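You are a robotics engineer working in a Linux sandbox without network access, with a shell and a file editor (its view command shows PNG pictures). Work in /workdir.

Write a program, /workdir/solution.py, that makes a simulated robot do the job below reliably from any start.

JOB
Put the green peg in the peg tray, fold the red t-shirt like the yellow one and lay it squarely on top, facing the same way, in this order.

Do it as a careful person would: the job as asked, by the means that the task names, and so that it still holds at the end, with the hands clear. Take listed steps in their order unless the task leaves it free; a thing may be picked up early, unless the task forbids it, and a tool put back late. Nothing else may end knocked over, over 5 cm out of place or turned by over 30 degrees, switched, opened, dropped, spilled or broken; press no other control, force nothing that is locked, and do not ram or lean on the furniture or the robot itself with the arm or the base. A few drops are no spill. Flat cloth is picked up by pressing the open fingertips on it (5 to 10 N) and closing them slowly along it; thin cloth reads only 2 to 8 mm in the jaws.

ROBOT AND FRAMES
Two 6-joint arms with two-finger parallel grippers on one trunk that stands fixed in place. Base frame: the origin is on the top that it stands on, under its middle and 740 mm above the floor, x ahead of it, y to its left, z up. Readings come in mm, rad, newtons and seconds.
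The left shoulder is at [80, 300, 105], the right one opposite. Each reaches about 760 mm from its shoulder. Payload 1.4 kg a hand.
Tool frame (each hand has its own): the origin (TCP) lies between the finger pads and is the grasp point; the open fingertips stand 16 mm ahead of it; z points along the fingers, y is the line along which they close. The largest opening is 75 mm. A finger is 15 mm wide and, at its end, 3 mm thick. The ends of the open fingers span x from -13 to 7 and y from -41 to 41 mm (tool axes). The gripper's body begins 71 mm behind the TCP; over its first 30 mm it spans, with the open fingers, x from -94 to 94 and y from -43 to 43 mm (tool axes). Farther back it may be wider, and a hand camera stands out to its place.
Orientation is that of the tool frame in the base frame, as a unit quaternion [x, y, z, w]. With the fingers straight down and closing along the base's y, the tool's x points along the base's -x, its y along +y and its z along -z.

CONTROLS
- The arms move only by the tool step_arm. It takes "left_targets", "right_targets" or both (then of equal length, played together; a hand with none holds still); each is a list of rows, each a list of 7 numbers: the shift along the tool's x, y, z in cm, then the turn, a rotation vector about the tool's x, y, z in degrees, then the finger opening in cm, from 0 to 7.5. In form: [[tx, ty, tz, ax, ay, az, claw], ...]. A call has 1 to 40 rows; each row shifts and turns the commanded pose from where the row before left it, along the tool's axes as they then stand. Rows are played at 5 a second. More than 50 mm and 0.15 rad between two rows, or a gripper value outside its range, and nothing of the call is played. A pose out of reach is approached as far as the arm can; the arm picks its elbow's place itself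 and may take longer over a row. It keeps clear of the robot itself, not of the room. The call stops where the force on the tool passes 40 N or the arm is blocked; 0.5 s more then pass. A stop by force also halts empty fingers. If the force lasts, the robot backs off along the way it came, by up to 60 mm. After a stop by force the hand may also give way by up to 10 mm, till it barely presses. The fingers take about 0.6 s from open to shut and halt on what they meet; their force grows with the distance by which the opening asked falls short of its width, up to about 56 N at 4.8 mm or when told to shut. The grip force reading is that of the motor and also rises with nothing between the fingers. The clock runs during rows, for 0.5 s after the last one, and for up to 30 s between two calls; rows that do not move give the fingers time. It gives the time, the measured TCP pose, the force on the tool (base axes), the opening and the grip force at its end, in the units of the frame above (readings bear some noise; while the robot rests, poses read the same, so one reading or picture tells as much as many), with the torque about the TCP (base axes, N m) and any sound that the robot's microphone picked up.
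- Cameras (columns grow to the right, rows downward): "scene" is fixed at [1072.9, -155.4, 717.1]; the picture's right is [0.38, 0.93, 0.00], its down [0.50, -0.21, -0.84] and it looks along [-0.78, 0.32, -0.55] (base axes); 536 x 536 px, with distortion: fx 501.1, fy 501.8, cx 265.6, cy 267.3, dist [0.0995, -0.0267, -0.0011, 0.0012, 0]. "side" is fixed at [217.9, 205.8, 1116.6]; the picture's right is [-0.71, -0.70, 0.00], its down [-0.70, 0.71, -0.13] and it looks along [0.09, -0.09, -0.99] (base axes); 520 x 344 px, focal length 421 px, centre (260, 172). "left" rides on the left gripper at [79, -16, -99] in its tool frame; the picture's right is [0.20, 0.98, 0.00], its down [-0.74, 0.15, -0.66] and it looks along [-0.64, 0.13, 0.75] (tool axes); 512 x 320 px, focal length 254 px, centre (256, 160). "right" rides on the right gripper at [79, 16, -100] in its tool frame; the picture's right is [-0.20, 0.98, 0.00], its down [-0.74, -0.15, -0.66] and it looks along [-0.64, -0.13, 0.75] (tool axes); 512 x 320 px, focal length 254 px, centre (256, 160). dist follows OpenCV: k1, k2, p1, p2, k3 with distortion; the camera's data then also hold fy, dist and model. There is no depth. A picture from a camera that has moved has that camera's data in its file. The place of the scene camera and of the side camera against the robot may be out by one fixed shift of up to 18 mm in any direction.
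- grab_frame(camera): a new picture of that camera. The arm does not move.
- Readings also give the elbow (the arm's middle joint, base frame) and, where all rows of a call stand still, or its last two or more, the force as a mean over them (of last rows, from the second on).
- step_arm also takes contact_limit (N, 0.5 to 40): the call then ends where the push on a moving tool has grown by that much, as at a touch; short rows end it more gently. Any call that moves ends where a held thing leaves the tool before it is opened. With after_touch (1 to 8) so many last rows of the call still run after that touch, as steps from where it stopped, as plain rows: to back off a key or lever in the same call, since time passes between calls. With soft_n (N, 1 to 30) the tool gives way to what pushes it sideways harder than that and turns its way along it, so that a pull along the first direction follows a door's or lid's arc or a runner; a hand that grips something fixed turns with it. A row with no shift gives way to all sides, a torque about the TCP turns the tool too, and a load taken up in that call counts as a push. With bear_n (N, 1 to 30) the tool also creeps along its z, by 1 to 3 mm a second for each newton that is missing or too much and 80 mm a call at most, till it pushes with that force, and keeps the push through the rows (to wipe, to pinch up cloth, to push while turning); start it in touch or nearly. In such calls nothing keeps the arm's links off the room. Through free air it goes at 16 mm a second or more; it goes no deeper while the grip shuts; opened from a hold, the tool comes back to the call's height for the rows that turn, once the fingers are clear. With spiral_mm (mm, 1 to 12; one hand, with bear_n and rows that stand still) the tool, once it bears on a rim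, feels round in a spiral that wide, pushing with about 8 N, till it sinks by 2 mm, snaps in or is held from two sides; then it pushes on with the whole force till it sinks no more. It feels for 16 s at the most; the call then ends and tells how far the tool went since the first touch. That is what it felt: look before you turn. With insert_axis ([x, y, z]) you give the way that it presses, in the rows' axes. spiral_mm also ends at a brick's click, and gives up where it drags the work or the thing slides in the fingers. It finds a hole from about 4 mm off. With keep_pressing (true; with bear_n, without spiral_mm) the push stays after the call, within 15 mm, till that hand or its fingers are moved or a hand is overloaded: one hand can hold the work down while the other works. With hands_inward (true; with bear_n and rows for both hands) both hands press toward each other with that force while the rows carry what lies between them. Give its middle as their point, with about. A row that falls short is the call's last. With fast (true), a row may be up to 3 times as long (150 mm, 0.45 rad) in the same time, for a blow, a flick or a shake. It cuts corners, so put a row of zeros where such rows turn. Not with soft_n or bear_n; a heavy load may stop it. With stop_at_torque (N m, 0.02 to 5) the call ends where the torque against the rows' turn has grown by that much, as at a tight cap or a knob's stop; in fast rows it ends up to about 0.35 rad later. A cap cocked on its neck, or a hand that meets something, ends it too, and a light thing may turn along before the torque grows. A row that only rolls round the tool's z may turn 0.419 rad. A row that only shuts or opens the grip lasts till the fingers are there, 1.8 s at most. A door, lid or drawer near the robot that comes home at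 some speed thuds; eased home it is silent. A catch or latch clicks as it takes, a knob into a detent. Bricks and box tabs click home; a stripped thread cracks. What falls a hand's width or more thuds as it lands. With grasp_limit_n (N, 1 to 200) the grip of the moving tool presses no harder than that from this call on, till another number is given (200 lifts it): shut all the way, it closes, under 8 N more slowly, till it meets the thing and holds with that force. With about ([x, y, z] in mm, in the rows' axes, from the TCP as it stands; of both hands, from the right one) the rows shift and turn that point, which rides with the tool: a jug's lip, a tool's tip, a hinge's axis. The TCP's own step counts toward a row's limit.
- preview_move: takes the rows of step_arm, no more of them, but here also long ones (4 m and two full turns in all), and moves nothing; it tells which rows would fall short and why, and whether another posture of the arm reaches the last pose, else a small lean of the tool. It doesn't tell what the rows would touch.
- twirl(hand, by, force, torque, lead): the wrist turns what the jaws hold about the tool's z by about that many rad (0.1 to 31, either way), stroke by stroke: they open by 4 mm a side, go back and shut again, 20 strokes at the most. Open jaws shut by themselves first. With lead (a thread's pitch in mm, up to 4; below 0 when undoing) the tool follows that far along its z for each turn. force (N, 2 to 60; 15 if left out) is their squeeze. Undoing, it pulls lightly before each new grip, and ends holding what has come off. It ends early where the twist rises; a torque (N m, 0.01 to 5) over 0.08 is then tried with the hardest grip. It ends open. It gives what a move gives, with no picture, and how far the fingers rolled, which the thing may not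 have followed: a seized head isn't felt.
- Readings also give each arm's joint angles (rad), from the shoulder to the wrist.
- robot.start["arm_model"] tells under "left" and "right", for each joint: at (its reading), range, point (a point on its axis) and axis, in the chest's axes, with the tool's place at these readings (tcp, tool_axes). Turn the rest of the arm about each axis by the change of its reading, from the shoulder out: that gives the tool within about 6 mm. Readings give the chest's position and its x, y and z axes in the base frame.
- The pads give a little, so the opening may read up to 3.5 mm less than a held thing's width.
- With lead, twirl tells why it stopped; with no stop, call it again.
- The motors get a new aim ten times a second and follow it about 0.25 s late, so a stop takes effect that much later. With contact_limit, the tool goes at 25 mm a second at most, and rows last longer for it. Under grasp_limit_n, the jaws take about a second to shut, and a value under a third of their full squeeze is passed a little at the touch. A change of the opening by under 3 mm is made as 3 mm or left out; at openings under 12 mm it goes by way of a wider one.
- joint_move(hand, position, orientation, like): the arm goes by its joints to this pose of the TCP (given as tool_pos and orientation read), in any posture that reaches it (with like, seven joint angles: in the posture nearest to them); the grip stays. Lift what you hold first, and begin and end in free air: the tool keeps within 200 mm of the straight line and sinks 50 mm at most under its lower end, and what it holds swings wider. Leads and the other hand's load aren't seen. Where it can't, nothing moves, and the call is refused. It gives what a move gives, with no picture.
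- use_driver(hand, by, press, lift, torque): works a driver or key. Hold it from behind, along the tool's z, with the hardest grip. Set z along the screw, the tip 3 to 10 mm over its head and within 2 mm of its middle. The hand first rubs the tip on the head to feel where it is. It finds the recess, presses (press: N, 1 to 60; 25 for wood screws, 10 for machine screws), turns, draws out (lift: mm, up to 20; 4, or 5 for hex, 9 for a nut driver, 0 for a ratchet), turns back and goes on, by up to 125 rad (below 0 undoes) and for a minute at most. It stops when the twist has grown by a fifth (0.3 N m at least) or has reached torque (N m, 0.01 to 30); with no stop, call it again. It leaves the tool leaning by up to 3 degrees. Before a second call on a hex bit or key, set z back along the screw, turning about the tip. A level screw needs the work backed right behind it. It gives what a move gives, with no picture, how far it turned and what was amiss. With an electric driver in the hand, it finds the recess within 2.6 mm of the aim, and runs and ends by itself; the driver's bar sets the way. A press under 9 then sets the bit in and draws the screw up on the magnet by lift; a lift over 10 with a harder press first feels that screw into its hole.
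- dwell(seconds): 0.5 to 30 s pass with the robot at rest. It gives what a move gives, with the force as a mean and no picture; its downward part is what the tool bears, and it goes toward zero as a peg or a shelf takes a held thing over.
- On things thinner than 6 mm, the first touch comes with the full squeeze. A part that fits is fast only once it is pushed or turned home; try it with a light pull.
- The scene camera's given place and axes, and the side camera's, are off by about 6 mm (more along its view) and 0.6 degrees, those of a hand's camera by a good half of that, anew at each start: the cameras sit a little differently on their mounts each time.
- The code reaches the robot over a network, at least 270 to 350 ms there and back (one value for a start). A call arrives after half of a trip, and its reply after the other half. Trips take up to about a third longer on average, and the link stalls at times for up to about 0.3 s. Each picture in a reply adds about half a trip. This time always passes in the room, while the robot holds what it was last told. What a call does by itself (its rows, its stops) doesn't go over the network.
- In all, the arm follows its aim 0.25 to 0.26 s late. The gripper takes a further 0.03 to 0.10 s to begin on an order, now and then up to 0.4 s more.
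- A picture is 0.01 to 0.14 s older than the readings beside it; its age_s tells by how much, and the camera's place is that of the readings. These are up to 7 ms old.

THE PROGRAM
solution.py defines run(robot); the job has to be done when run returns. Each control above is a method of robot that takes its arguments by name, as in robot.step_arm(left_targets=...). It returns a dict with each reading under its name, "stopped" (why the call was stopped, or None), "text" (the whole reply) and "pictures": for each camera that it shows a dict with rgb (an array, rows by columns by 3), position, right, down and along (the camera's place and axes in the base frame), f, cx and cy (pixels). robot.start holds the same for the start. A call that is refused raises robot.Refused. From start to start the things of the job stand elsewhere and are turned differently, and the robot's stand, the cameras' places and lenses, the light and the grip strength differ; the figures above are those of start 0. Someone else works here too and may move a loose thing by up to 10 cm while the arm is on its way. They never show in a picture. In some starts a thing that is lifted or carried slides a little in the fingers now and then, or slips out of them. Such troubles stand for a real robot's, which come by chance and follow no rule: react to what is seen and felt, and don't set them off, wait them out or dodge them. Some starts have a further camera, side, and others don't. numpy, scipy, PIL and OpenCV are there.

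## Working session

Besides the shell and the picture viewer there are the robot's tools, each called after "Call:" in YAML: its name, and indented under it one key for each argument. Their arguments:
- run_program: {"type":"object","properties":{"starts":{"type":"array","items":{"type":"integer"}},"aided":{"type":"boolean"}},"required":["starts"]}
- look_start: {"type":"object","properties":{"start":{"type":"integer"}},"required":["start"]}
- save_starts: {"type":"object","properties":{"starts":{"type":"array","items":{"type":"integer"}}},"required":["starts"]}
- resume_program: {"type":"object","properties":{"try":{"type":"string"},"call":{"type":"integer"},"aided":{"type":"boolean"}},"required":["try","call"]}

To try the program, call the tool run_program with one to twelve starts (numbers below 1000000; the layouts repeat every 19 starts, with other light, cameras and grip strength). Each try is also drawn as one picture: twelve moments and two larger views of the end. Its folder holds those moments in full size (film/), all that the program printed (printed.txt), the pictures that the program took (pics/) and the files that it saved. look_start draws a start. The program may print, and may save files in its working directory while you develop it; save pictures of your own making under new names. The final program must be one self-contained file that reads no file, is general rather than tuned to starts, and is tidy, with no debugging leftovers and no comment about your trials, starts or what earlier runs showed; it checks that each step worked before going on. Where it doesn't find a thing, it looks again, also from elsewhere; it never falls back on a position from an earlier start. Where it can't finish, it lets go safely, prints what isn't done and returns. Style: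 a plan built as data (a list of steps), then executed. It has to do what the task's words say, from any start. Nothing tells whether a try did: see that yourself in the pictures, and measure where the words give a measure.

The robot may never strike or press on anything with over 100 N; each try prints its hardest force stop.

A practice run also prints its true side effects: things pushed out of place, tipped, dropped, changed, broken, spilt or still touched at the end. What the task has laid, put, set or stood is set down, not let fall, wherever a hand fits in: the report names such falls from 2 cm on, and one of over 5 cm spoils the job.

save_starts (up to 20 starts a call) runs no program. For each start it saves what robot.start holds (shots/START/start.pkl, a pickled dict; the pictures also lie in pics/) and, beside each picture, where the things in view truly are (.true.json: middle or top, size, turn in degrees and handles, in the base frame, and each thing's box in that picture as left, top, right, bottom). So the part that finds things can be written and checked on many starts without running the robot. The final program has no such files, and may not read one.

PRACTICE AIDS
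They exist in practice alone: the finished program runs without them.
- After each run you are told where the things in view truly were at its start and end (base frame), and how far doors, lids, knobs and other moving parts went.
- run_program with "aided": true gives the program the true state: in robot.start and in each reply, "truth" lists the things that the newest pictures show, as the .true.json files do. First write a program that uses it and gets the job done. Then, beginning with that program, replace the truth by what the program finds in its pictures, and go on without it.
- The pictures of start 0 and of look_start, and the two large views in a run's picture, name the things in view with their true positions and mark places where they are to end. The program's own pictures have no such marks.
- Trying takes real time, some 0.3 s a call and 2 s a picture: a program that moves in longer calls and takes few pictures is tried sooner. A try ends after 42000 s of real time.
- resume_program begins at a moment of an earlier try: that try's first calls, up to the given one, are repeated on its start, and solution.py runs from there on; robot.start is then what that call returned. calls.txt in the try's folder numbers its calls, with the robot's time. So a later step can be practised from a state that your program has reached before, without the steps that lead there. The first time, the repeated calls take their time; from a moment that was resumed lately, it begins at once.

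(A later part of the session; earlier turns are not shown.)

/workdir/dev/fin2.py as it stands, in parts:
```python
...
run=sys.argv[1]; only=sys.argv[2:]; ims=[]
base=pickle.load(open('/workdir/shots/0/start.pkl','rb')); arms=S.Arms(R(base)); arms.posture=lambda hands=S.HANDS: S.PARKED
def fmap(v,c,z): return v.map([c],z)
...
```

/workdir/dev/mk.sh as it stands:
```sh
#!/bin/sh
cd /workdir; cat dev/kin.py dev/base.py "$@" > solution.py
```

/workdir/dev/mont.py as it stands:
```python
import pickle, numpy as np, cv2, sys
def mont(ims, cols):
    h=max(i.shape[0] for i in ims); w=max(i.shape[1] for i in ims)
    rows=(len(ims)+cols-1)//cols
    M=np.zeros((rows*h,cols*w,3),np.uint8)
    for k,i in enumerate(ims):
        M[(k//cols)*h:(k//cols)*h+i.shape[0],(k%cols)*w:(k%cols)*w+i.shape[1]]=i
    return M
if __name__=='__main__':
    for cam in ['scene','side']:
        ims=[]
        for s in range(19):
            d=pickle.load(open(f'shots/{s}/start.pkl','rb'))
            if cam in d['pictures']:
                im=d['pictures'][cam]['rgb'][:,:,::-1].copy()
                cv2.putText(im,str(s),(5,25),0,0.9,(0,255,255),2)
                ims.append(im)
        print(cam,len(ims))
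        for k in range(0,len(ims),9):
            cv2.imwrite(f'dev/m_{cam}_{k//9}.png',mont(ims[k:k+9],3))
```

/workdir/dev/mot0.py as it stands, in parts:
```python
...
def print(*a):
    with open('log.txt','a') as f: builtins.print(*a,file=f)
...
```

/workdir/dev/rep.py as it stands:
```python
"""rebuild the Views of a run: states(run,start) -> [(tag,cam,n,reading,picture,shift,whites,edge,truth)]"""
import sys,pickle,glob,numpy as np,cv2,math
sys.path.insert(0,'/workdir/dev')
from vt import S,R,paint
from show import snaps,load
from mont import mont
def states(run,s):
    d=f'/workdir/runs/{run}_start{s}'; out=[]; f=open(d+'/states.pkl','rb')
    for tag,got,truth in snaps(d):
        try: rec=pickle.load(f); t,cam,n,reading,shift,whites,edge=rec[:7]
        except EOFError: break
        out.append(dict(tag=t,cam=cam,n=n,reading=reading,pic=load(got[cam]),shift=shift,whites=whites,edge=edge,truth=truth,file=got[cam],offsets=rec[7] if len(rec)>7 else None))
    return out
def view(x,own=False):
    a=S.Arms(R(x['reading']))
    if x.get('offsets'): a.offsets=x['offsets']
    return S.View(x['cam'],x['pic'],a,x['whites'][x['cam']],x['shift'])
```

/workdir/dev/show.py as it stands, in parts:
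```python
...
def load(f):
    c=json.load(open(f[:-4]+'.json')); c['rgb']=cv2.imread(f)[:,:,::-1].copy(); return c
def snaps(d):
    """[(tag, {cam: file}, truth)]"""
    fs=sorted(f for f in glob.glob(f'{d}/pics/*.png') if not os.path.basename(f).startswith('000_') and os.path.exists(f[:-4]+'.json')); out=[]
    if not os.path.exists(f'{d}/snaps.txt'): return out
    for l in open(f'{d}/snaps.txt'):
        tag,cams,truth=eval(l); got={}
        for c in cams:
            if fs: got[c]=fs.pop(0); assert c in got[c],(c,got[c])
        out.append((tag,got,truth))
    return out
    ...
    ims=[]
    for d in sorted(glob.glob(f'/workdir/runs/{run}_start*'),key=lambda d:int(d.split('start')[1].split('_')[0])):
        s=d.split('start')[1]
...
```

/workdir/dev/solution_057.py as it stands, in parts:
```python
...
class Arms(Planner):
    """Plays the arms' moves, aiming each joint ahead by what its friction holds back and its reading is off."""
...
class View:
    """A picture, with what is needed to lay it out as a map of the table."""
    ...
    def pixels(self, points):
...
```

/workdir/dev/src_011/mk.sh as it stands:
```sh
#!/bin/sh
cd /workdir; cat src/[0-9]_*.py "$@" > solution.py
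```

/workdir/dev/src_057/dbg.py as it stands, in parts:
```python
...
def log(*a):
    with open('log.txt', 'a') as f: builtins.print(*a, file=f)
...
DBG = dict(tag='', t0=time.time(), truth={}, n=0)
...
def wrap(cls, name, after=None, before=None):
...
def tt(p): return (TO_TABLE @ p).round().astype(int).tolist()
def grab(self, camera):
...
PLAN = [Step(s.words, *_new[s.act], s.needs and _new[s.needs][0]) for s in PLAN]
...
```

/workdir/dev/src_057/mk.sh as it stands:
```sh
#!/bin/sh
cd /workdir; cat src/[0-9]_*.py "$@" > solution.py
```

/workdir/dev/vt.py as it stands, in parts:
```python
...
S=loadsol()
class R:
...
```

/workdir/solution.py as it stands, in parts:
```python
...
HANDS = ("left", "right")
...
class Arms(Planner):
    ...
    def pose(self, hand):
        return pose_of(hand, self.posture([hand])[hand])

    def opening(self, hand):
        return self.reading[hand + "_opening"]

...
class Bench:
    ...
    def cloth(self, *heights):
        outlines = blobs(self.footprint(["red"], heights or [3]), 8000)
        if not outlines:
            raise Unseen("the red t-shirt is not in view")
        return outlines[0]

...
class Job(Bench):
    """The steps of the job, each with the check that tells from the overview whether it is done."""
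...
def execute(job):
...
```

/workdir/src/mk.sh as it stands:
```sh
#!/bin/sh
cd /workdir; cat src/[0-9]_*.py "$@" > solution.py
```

View /workdir/dev/o0.png

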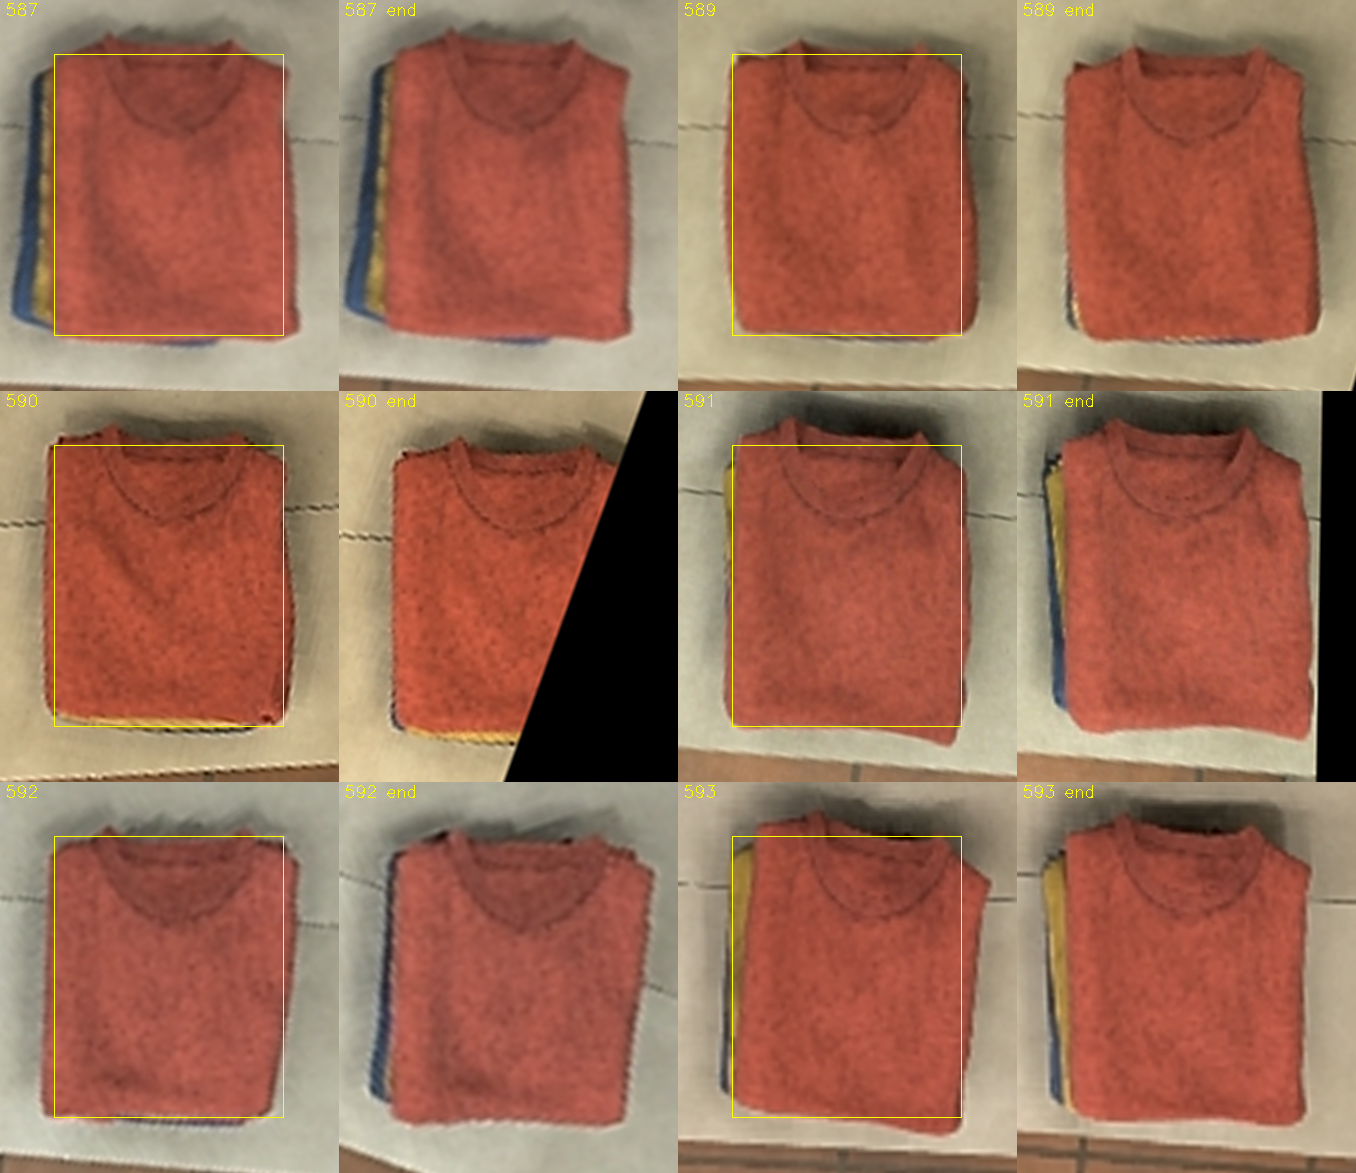

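View /workdir/dev/o1.png

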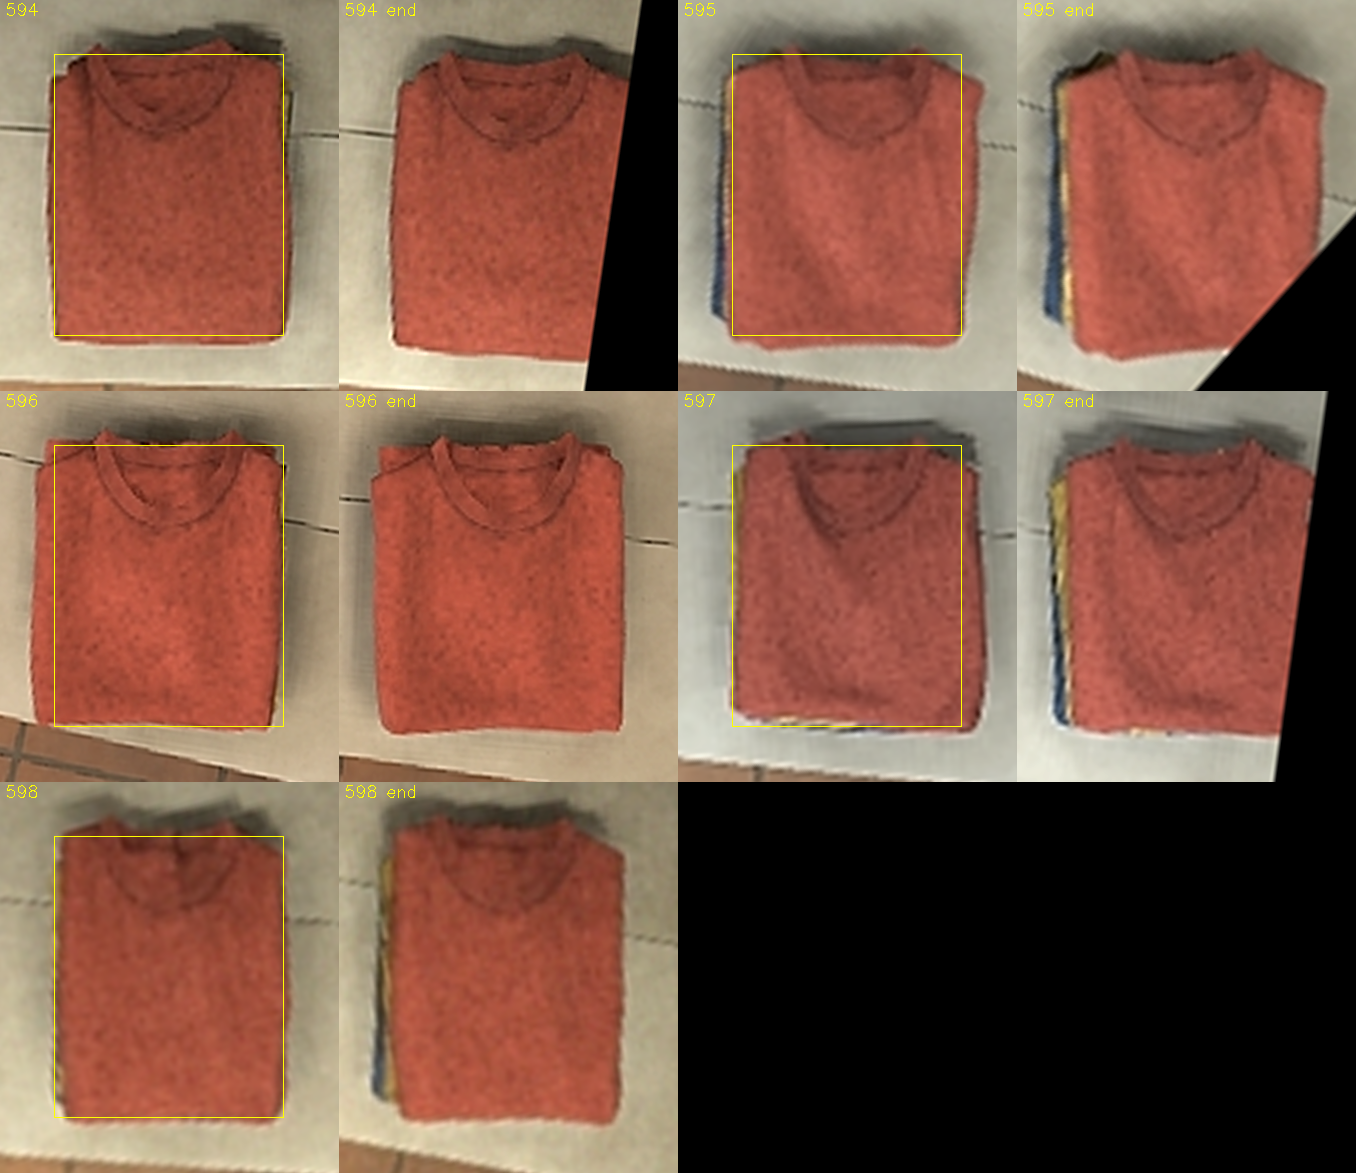

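```bash
cd /workdir; ls runs/057_start588/pics/*.png | xargs -n1 basename | tr '\n' ' '; echo; cat runs/057_start588/calls.txt | tr '\n' ';' | cut -c1-3000; cat > dev/seq.py <<'EOF'
"""python3 dev/seq.py RUN START [cam]: rectified overviews of an unaided run"""
import sys,os,pickle; sys.path.insert(0,'/workdir/dev')
from rep import *
run,s=sys.argv[1:3]; d=f'/workdir/runs/{run}_start{s}'
base=pickle.load(open('/workdir/shots/0/start.pkl','rb')); arms=S.Arms(R(base)); arms.posture=lambda hands=S.HANDS: S.PARKED
fs=sorted(glob.glob(d+'/pics/*.png')); cam=sys.argv[3] if len(sys.argv)>3 else fs[-1].split('_')[-1][:-4]
ims=[]
for f in [f for f in fs if f.endswith(cam+'.png')][2:int(os.environ.get('N',11))]:
    v=S.View(cam,load(f),arms)
    Y,X=np.meshgrid(np.arange(60,-460,-1.),np.arange(-20,640,1.),indexing='ij')
    im=cv2.remap(v.picture['rgb'][:,:,::-1].copy(),v.pixels(np.dstack([X,Y,X*0+4])),None,cv2.INTER_CUBIC)
    im=np.uint8(np.clip(im*(215/np.percentile(im,90)),0,255)); cv2.putText(im,os.path.basename(f),(5,25),0,0.8,(0,0,0),2); ims.append(im)
cv2.imwrite('/workdir/dev/o0.png',mont(ims,3))
EOF
python3 dev/seq.py 057 588
```

```text
000_left.png 000_right.png 000_scene.png 000_side.png 003_left.png 004_right.png 007_side.png 008_scene.png 009_side.png 012_left.png 015_left.png 019_left.png 026_side.png 029_right.png 030_left.png 043_side.png 046_right.png 047_left.png 060_side.png 063_right.png 064_left.png 076_side.png 079_right.png 080_left.png 091_side.png 093_right.png 094_left.png 106_side.png 108_right.png 109_left.png 120_side.png 
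1 5.7 s step_arm;2 6.0 s grab_frame;3 6.5 s grab_frame;4 13.4 s step_arm;5 13.7 s grab_frame;6 14.2 s grab_frame;7 14.8 s grab_frame;8 20.2 s step_arm;9 20.6 s grab_frame;10 22.2 s step_arm;11 23.7 s step_arm;12 24.0 s grab_frame;13 28.1 s step_arm;14 33.0 s step_arm;15 33.3 s grab_frame;16 35.2 s step_arm;17 36.6 s step_arm;18 39.5 s step_arm;19 42.8 s step_arm;20 43.1 s grab_frame;21 51.1 s step_arm;22 51.4 s grab_frame;23 51.9 s grab_frame;24 53.4 s step_arm;25 54.7 s step_arm;26 57.5 s step_arm;27 60.7 s step_arm;28 63.5 s step_arm;29 66.3 s step_arm;30 68.6 s step_arm;31 74.4 s step_arm;32 74.8 s grab_frame;33 80.2 s step_arm;34 80.5 s grab_frame;35 81.1 s grab_frame;36 82.8 s step_arm;37 84.1 s step_arm;38 86.9 s step_arm;39 90.4 s step_arm;40 93.6 s step_arm;41 96.6 s step_arm;42 98.9 s step_arm;43 104.9 s step_arm;44 105.2 s grab_frame;45 112.5 s step_arm;46 112.8 s grab_frame;47 113.3 s grab_frame;48 115.2 s step_arm;49 116.5 s step_arm;50 119.1 s step_arm;51 122.4 s step_arm;52 125.5 s step_arm;53 128.4 s step_arm;54 130.6 s step_arm;55 136.7 s step_arm;56 137.0 s grab_frame;57 144.2 s step_arm;58 144.6 s grab_frame;59 145.0 s grab_frame;60 146.6 s step_arm;61 147.8 s step_arm;62 150.9 s step_arm;63 154.1 s step_arm;64 156.9 s step_arm;65 159.7 s step_arm;66 162.0 s step_arm;67 168.0 s step_arm;68 168.3 s grab_frame;69 175.6 s step_arm;70 175.9 s grab_frame;71 176.4 s grab_frame;72 177.9 s step_arm;73 179.2 s step_arm;74 182.4 s step_arm;75 185.6 s step_arm;76 189.0 s step_arm;77 191.8 s step_arm;78 194.1 s step_arm;79 199.9 s step_arm;80 200.2 s grab_frame;81 207.5 s step_arm;82 207.8 s grab_frame;83 208.4 s grab_frame;84 209.9 s step_arm;85 211.2 s step_arm;86 214.4 s step_arm;87 217.7 s step_arm;88 220.5 s step_arm;89 223.5 s step_arm;90 225.6 s step_arm;91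 231.4 s step_arm;92 231.7 s grab_frame;
```

View /workdir/dev/o0.png

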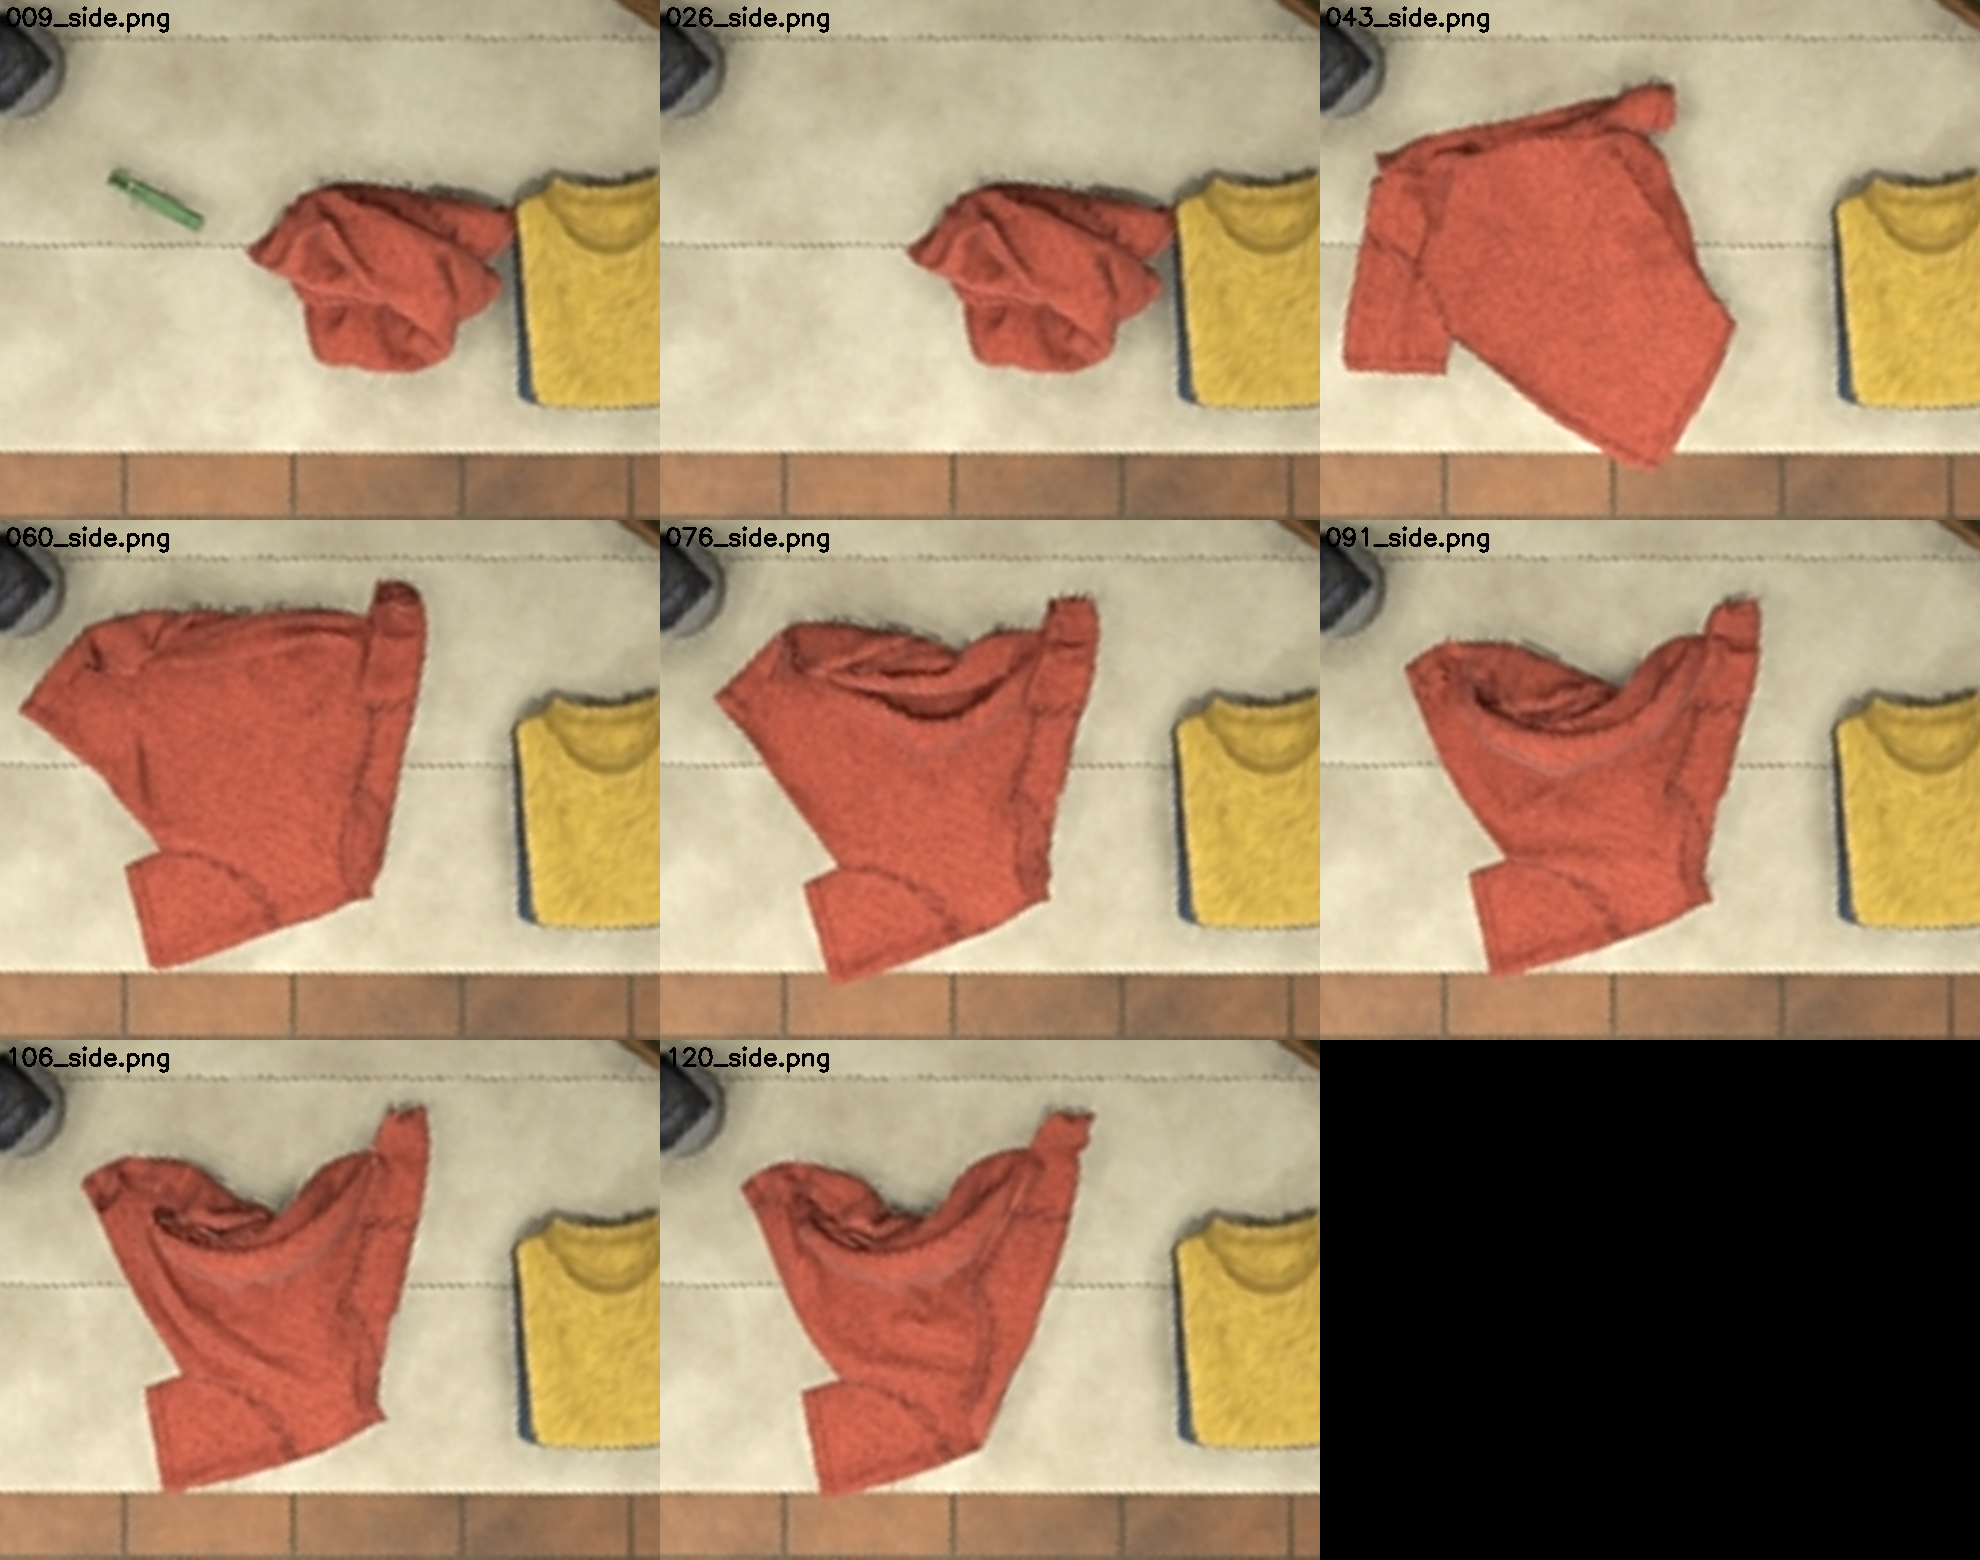

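```bash
cd /workdir; cat > dev/seq2.py <<'EOF'
"""python3 dev/seq2.py RUN K: overview after the K-th two-hand pinch, all starts"""
import sys,os,pickle; sys.path.insert(0,'/workdir/dev')
from rep import *
run,K=sys.argv[1],int(sys.argv[2])
base=pickle.load(open('/workdir/shots/0/start.pkl','rb')); arms=S.Arms(R(base)); arms.posture=lambda hands=S.HANDS: S.PARKED
ims=[]
for d in sorted(glob.glob(f'/workdir/runs/{run}_start*'),key=lambda d:int(d.split('start')[1])):
    fs=sorted(glob.glob(d+'/pics/*.png')); cam=os.environ.get('CAM') or fs[-1].split('_')[-1][:-4]
    rs=[i for i,f in enumerate(fs) if f.endswith('right.png')][2:]
    if len(rs)<K: continue
    f=[f for f in fs[rs[K-1]:] if f.endswith(cam+'.png')][0]
    v=S.View(cam,load(f),arms)
    Y,X=np.meshgrid(np.arange(40,-460,-1.),np.arange(-20,580,1.),indexing='ij')
    im=cv2.remap(v.picture['rgb'][:,:,::-1].copy(),v.pixels(np.dstack([X,Y,X*0+4])),None,cv2.INTER_CUBIC)
    im=np.uint8(np.clip(im*(215/np.percentile(im,90)),0,255)); cv2.putText(im,d.split('start')[1],(5,25),0,0.8,(0,0,0),2); ims.append(cv2.resize(im,None,None,0.8,0.8,cv2.INTER_AREA))
cv2.imwrite(f'/workdir/dev/o{K}.png',mont(ims,4))
EOF
python3 dev/seq2.py 057 1; python3 dev/seq2.py 057 2
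```

```text
(no output)
```

View /workdir/dev/o1.png

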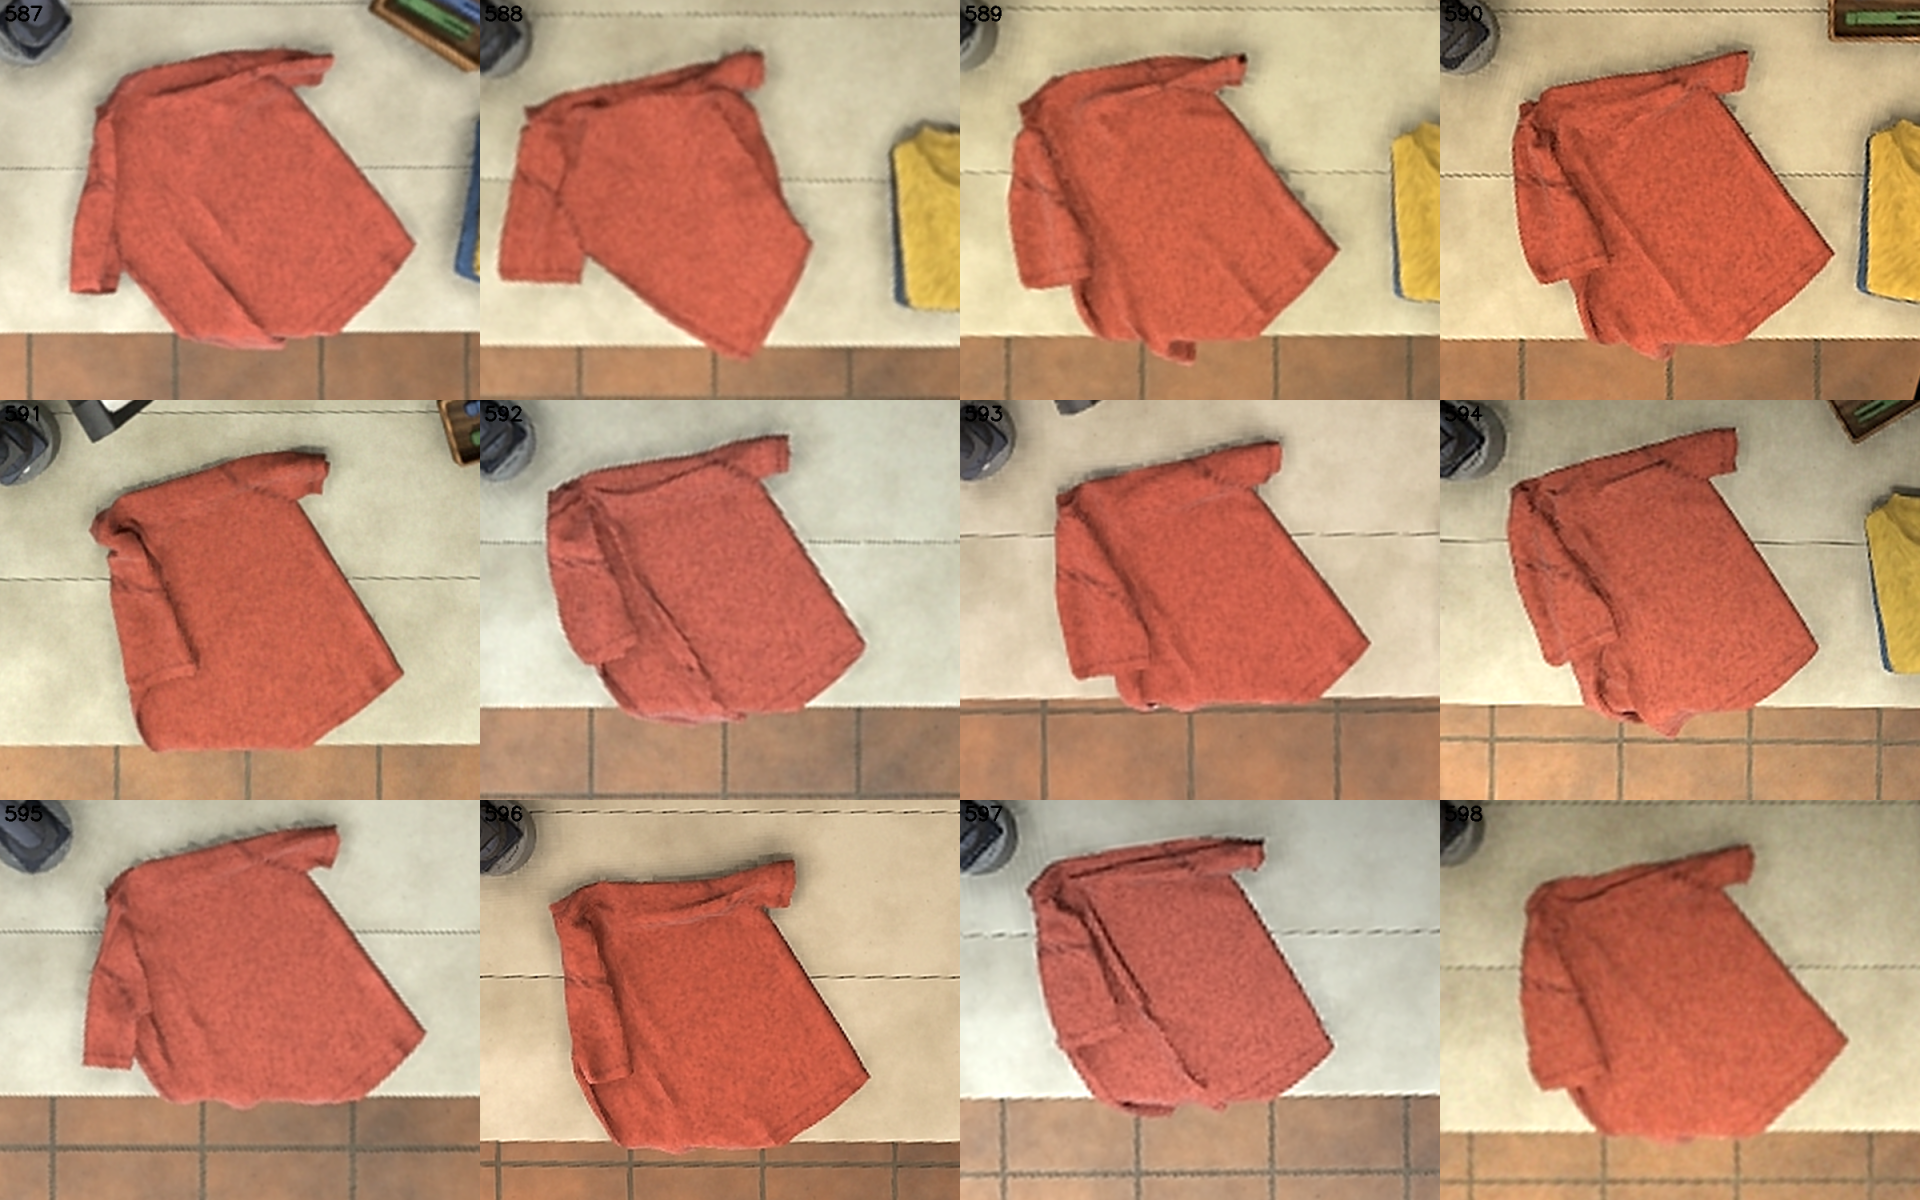

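View /workdir/dev/o2.png

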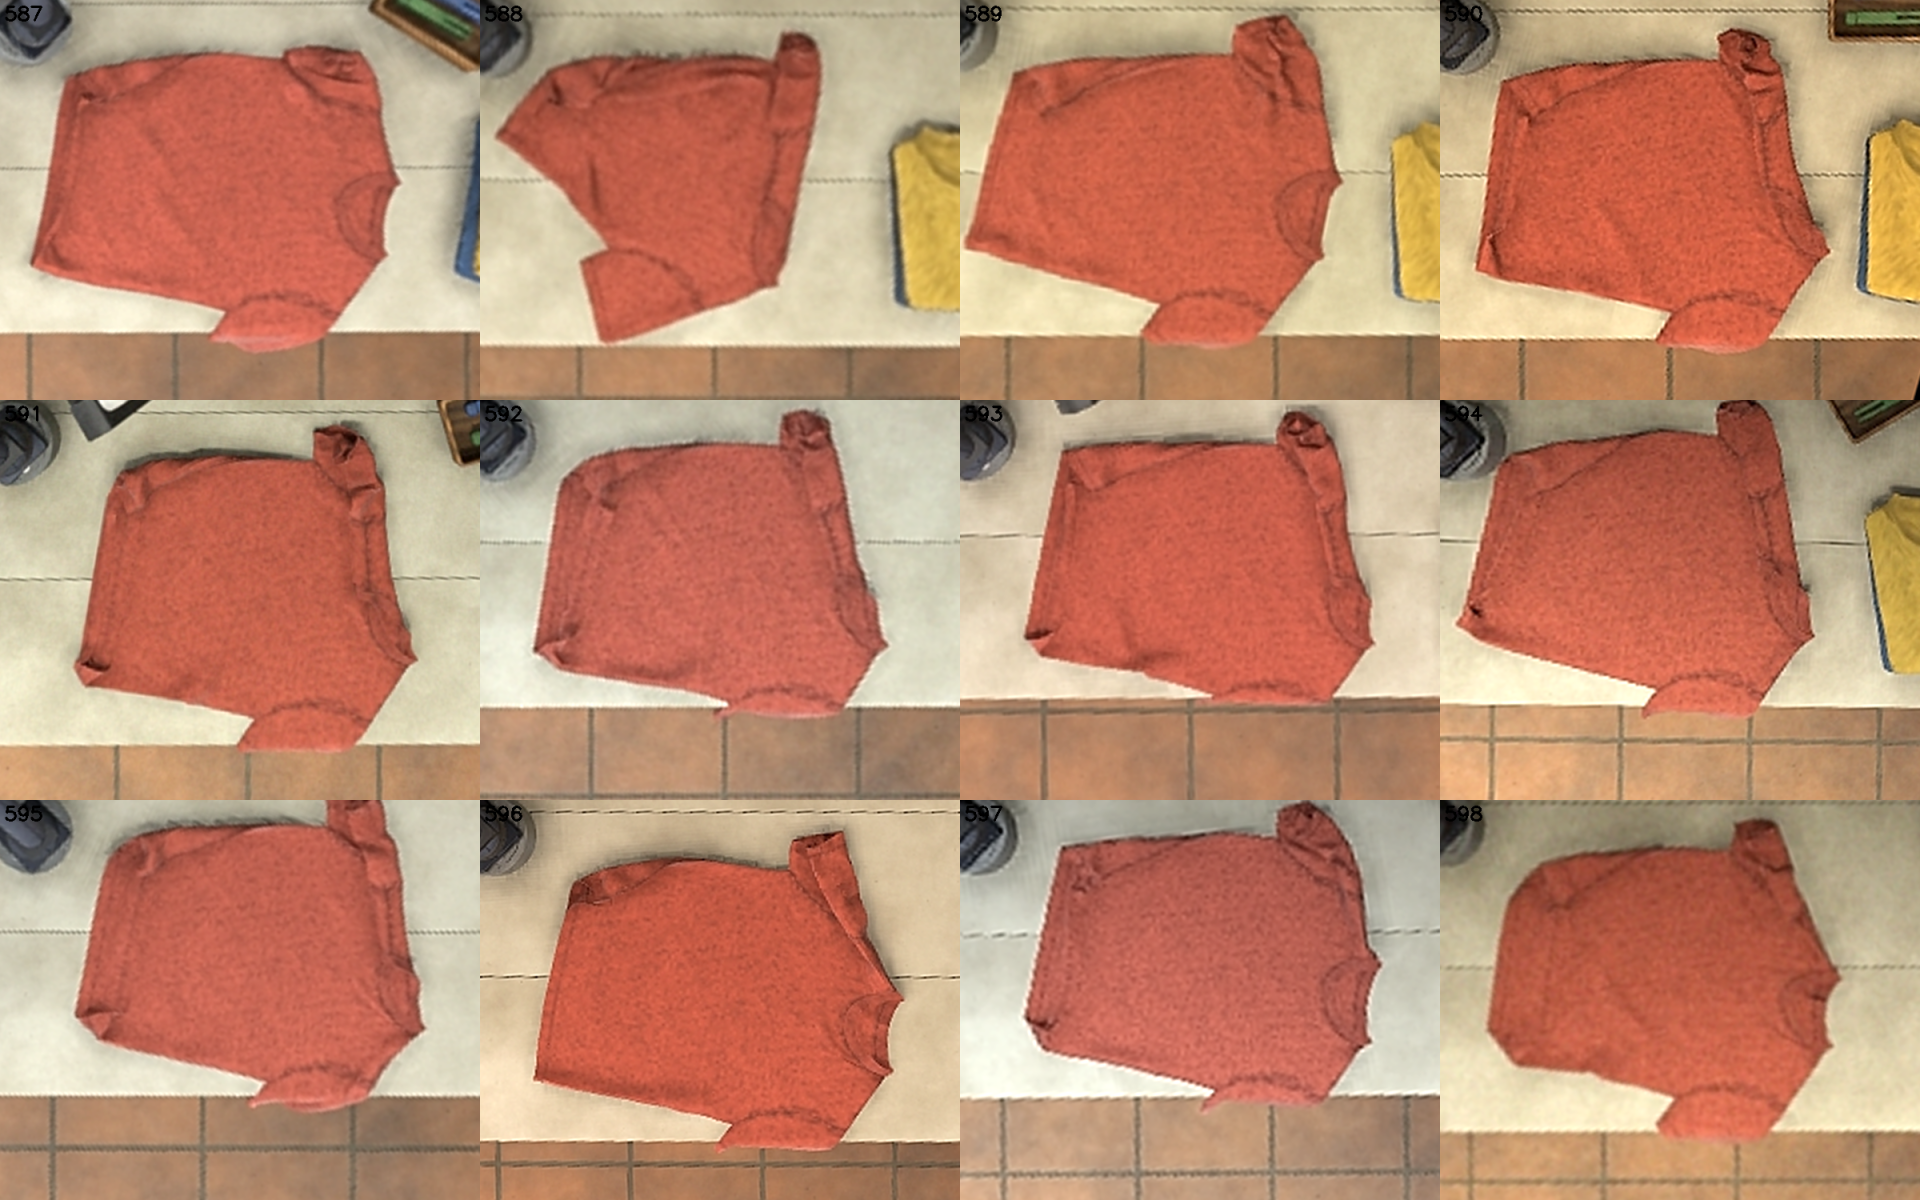

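```bash
cd /workdir; ls runs/057_start588/film; python3 - <<'EOF'
import cv2,glob,numpy as np
d='/workdir/runs/057_start588'
fs=sorted(glob.glob(d+'/film/*'))
print(fs)
ims=[cv2.resize(cv2.imread(f),(500,500)) for f in fs[1:5]]
h=[cv2.resize(cv2.imread(d+'/pics/'+n),(1000,625),interpolation=cv2.INTER_CUBIC) for n in ('029_right.png','030_left.png')]
cv2.imwrite('/workdir/dev/o0.png',np.vstack([np.hstack(ims),np.hstack(h)]))
EOF
```

```text
00_0s.png
01_14s.png
02_28s.png
03_51s.png
04_69s.png
05_87s.png
06_99s.png
07_119s.png
08_144s.png
09_178s.png
10_200s.png
11_232s.png
['/workdir/runs/057_start588/film/00_0s.png', '/workdir/runs/057_start588/film/01_14s.png', '/workdir/runs/057_start588/film/02_28s.png', '/workdir/runs/057_start588/film/03_51s.png', '/workdir/runs/057_start588/film/04_69s.png', '/workdir/runs/057_start588/film/05_87s.png', '/workdir/runs/057_start588/film/06_99s.png', '/workdir/runs/057_start588/film/07_119s.png', '/workdir/runs/057_start588/film/08_144s.png', '/workdir/runs/057_start588/film/09_178s.png', '/workdir/runs/057_start588/film/10_200s.png', '/workdir/runs/057_start588/film/11_232s.png']
```

View /workdir/dev/o0.png

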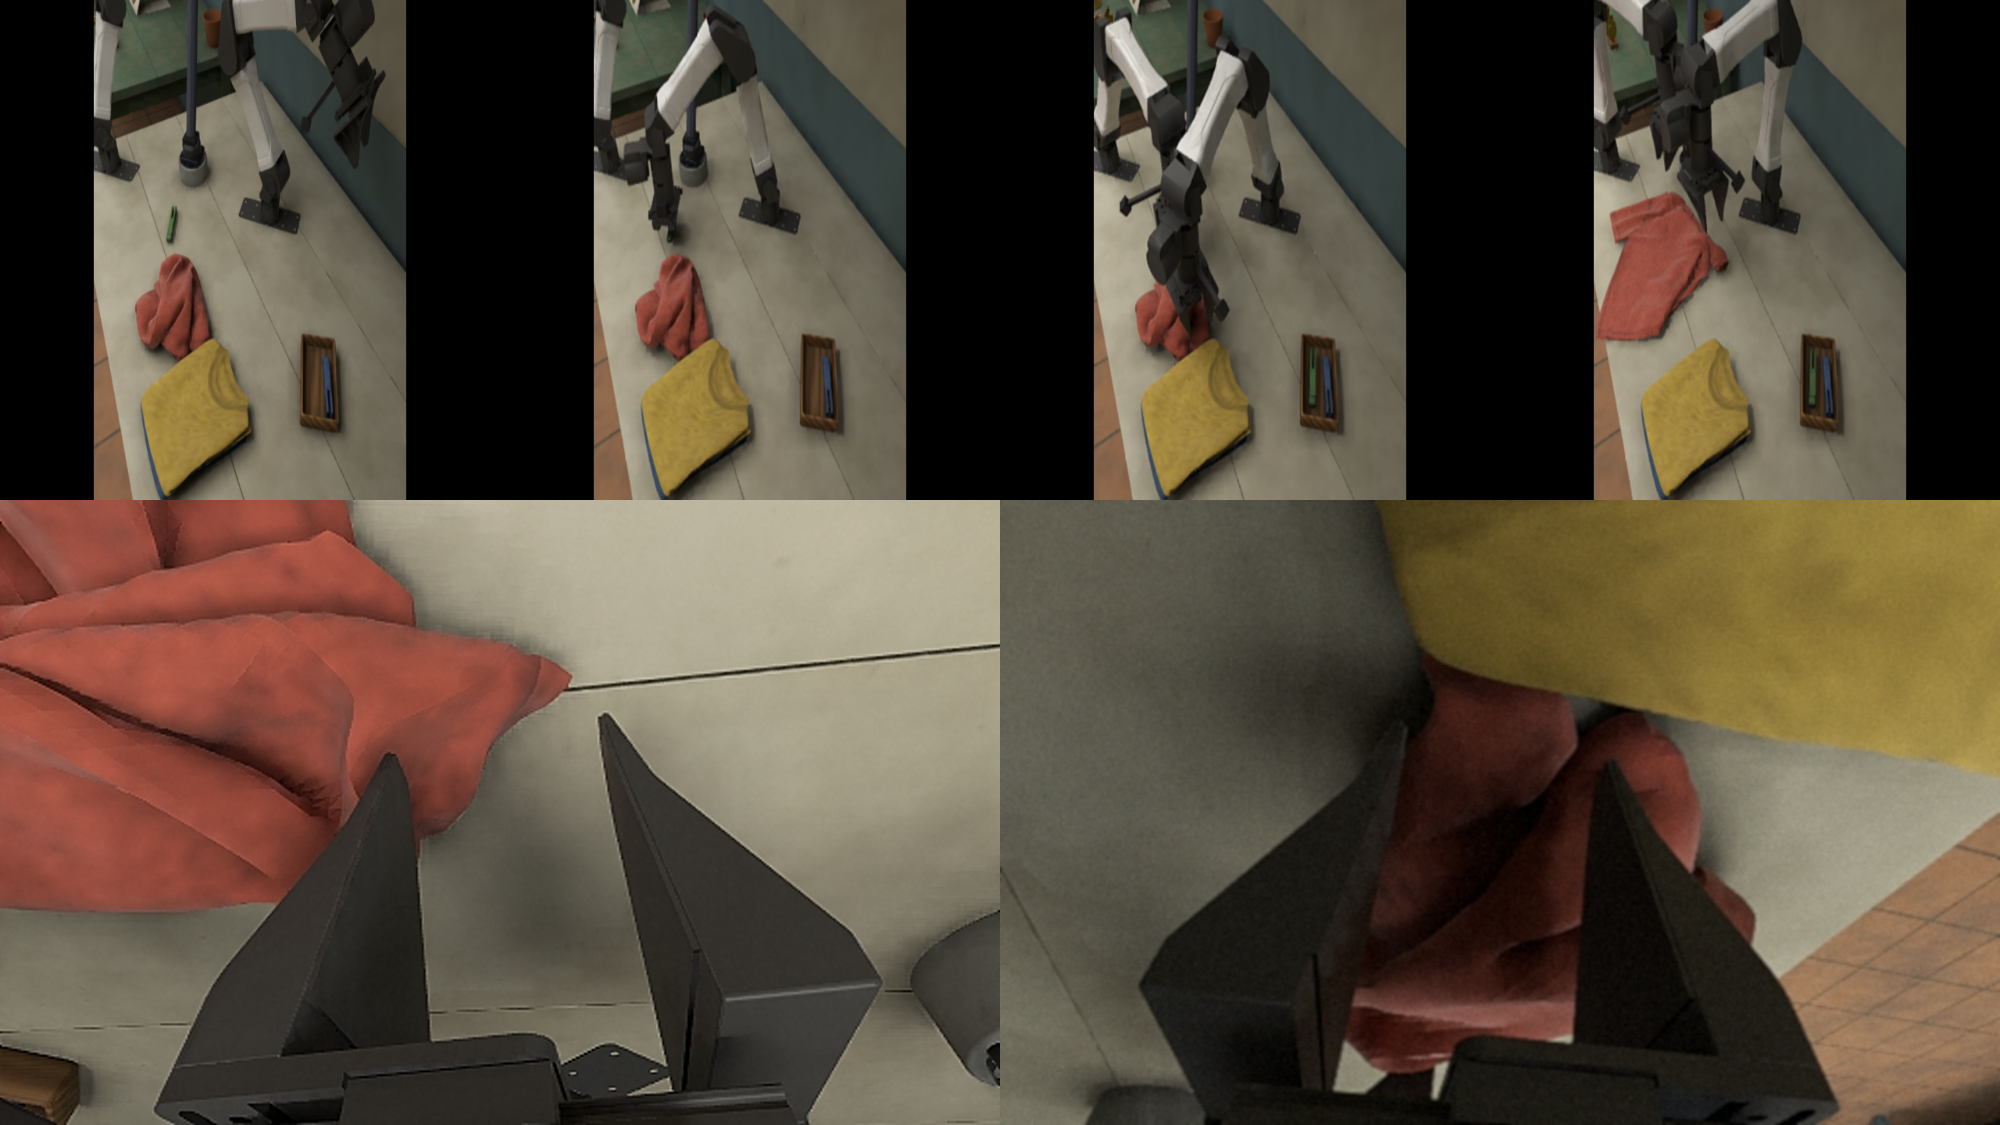

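```bash
cd /workdir; cat > dev/r52.py <<'EOF'
def run(robot):
    job = Job(robot)
    def shot(s, r, paths, **k):
        if DBG['tag'] == 'open_heap' and job.taken:
            job.grab('scene'); t = DBG['truth']['red t-shirt']
            log('TRIAL', [(s.pose(h)[0].round().astype(int).tolist(), s.opening(h)) for h in HANDS], 'hem', [tt(p) for p in t['own_corners'][:2]], 'sleeves', [tt(p) for p in t['own_corners'][2:]], 'neck', tt(t['neck']))
    wrap(Arms, 'play', shot)
    del PLAN[3:]
    execute(job)
    t = DBG['truth']['red t-shirt']
    log('TRIAL end hem', [tt(p) for p in t['own_corners'][:2]], 'sleeves', [tt(p) for p in t['own_corners'][2:]], 'open', t['lies_open'], 'area', round(cv2.contourArea(np.float32(job.cloth()[:, :2]))))
EOF
src/mk.sh src/dbg.py dev/r52.py; python3 -m py_compile solution.py
```

```text
(no output)
```

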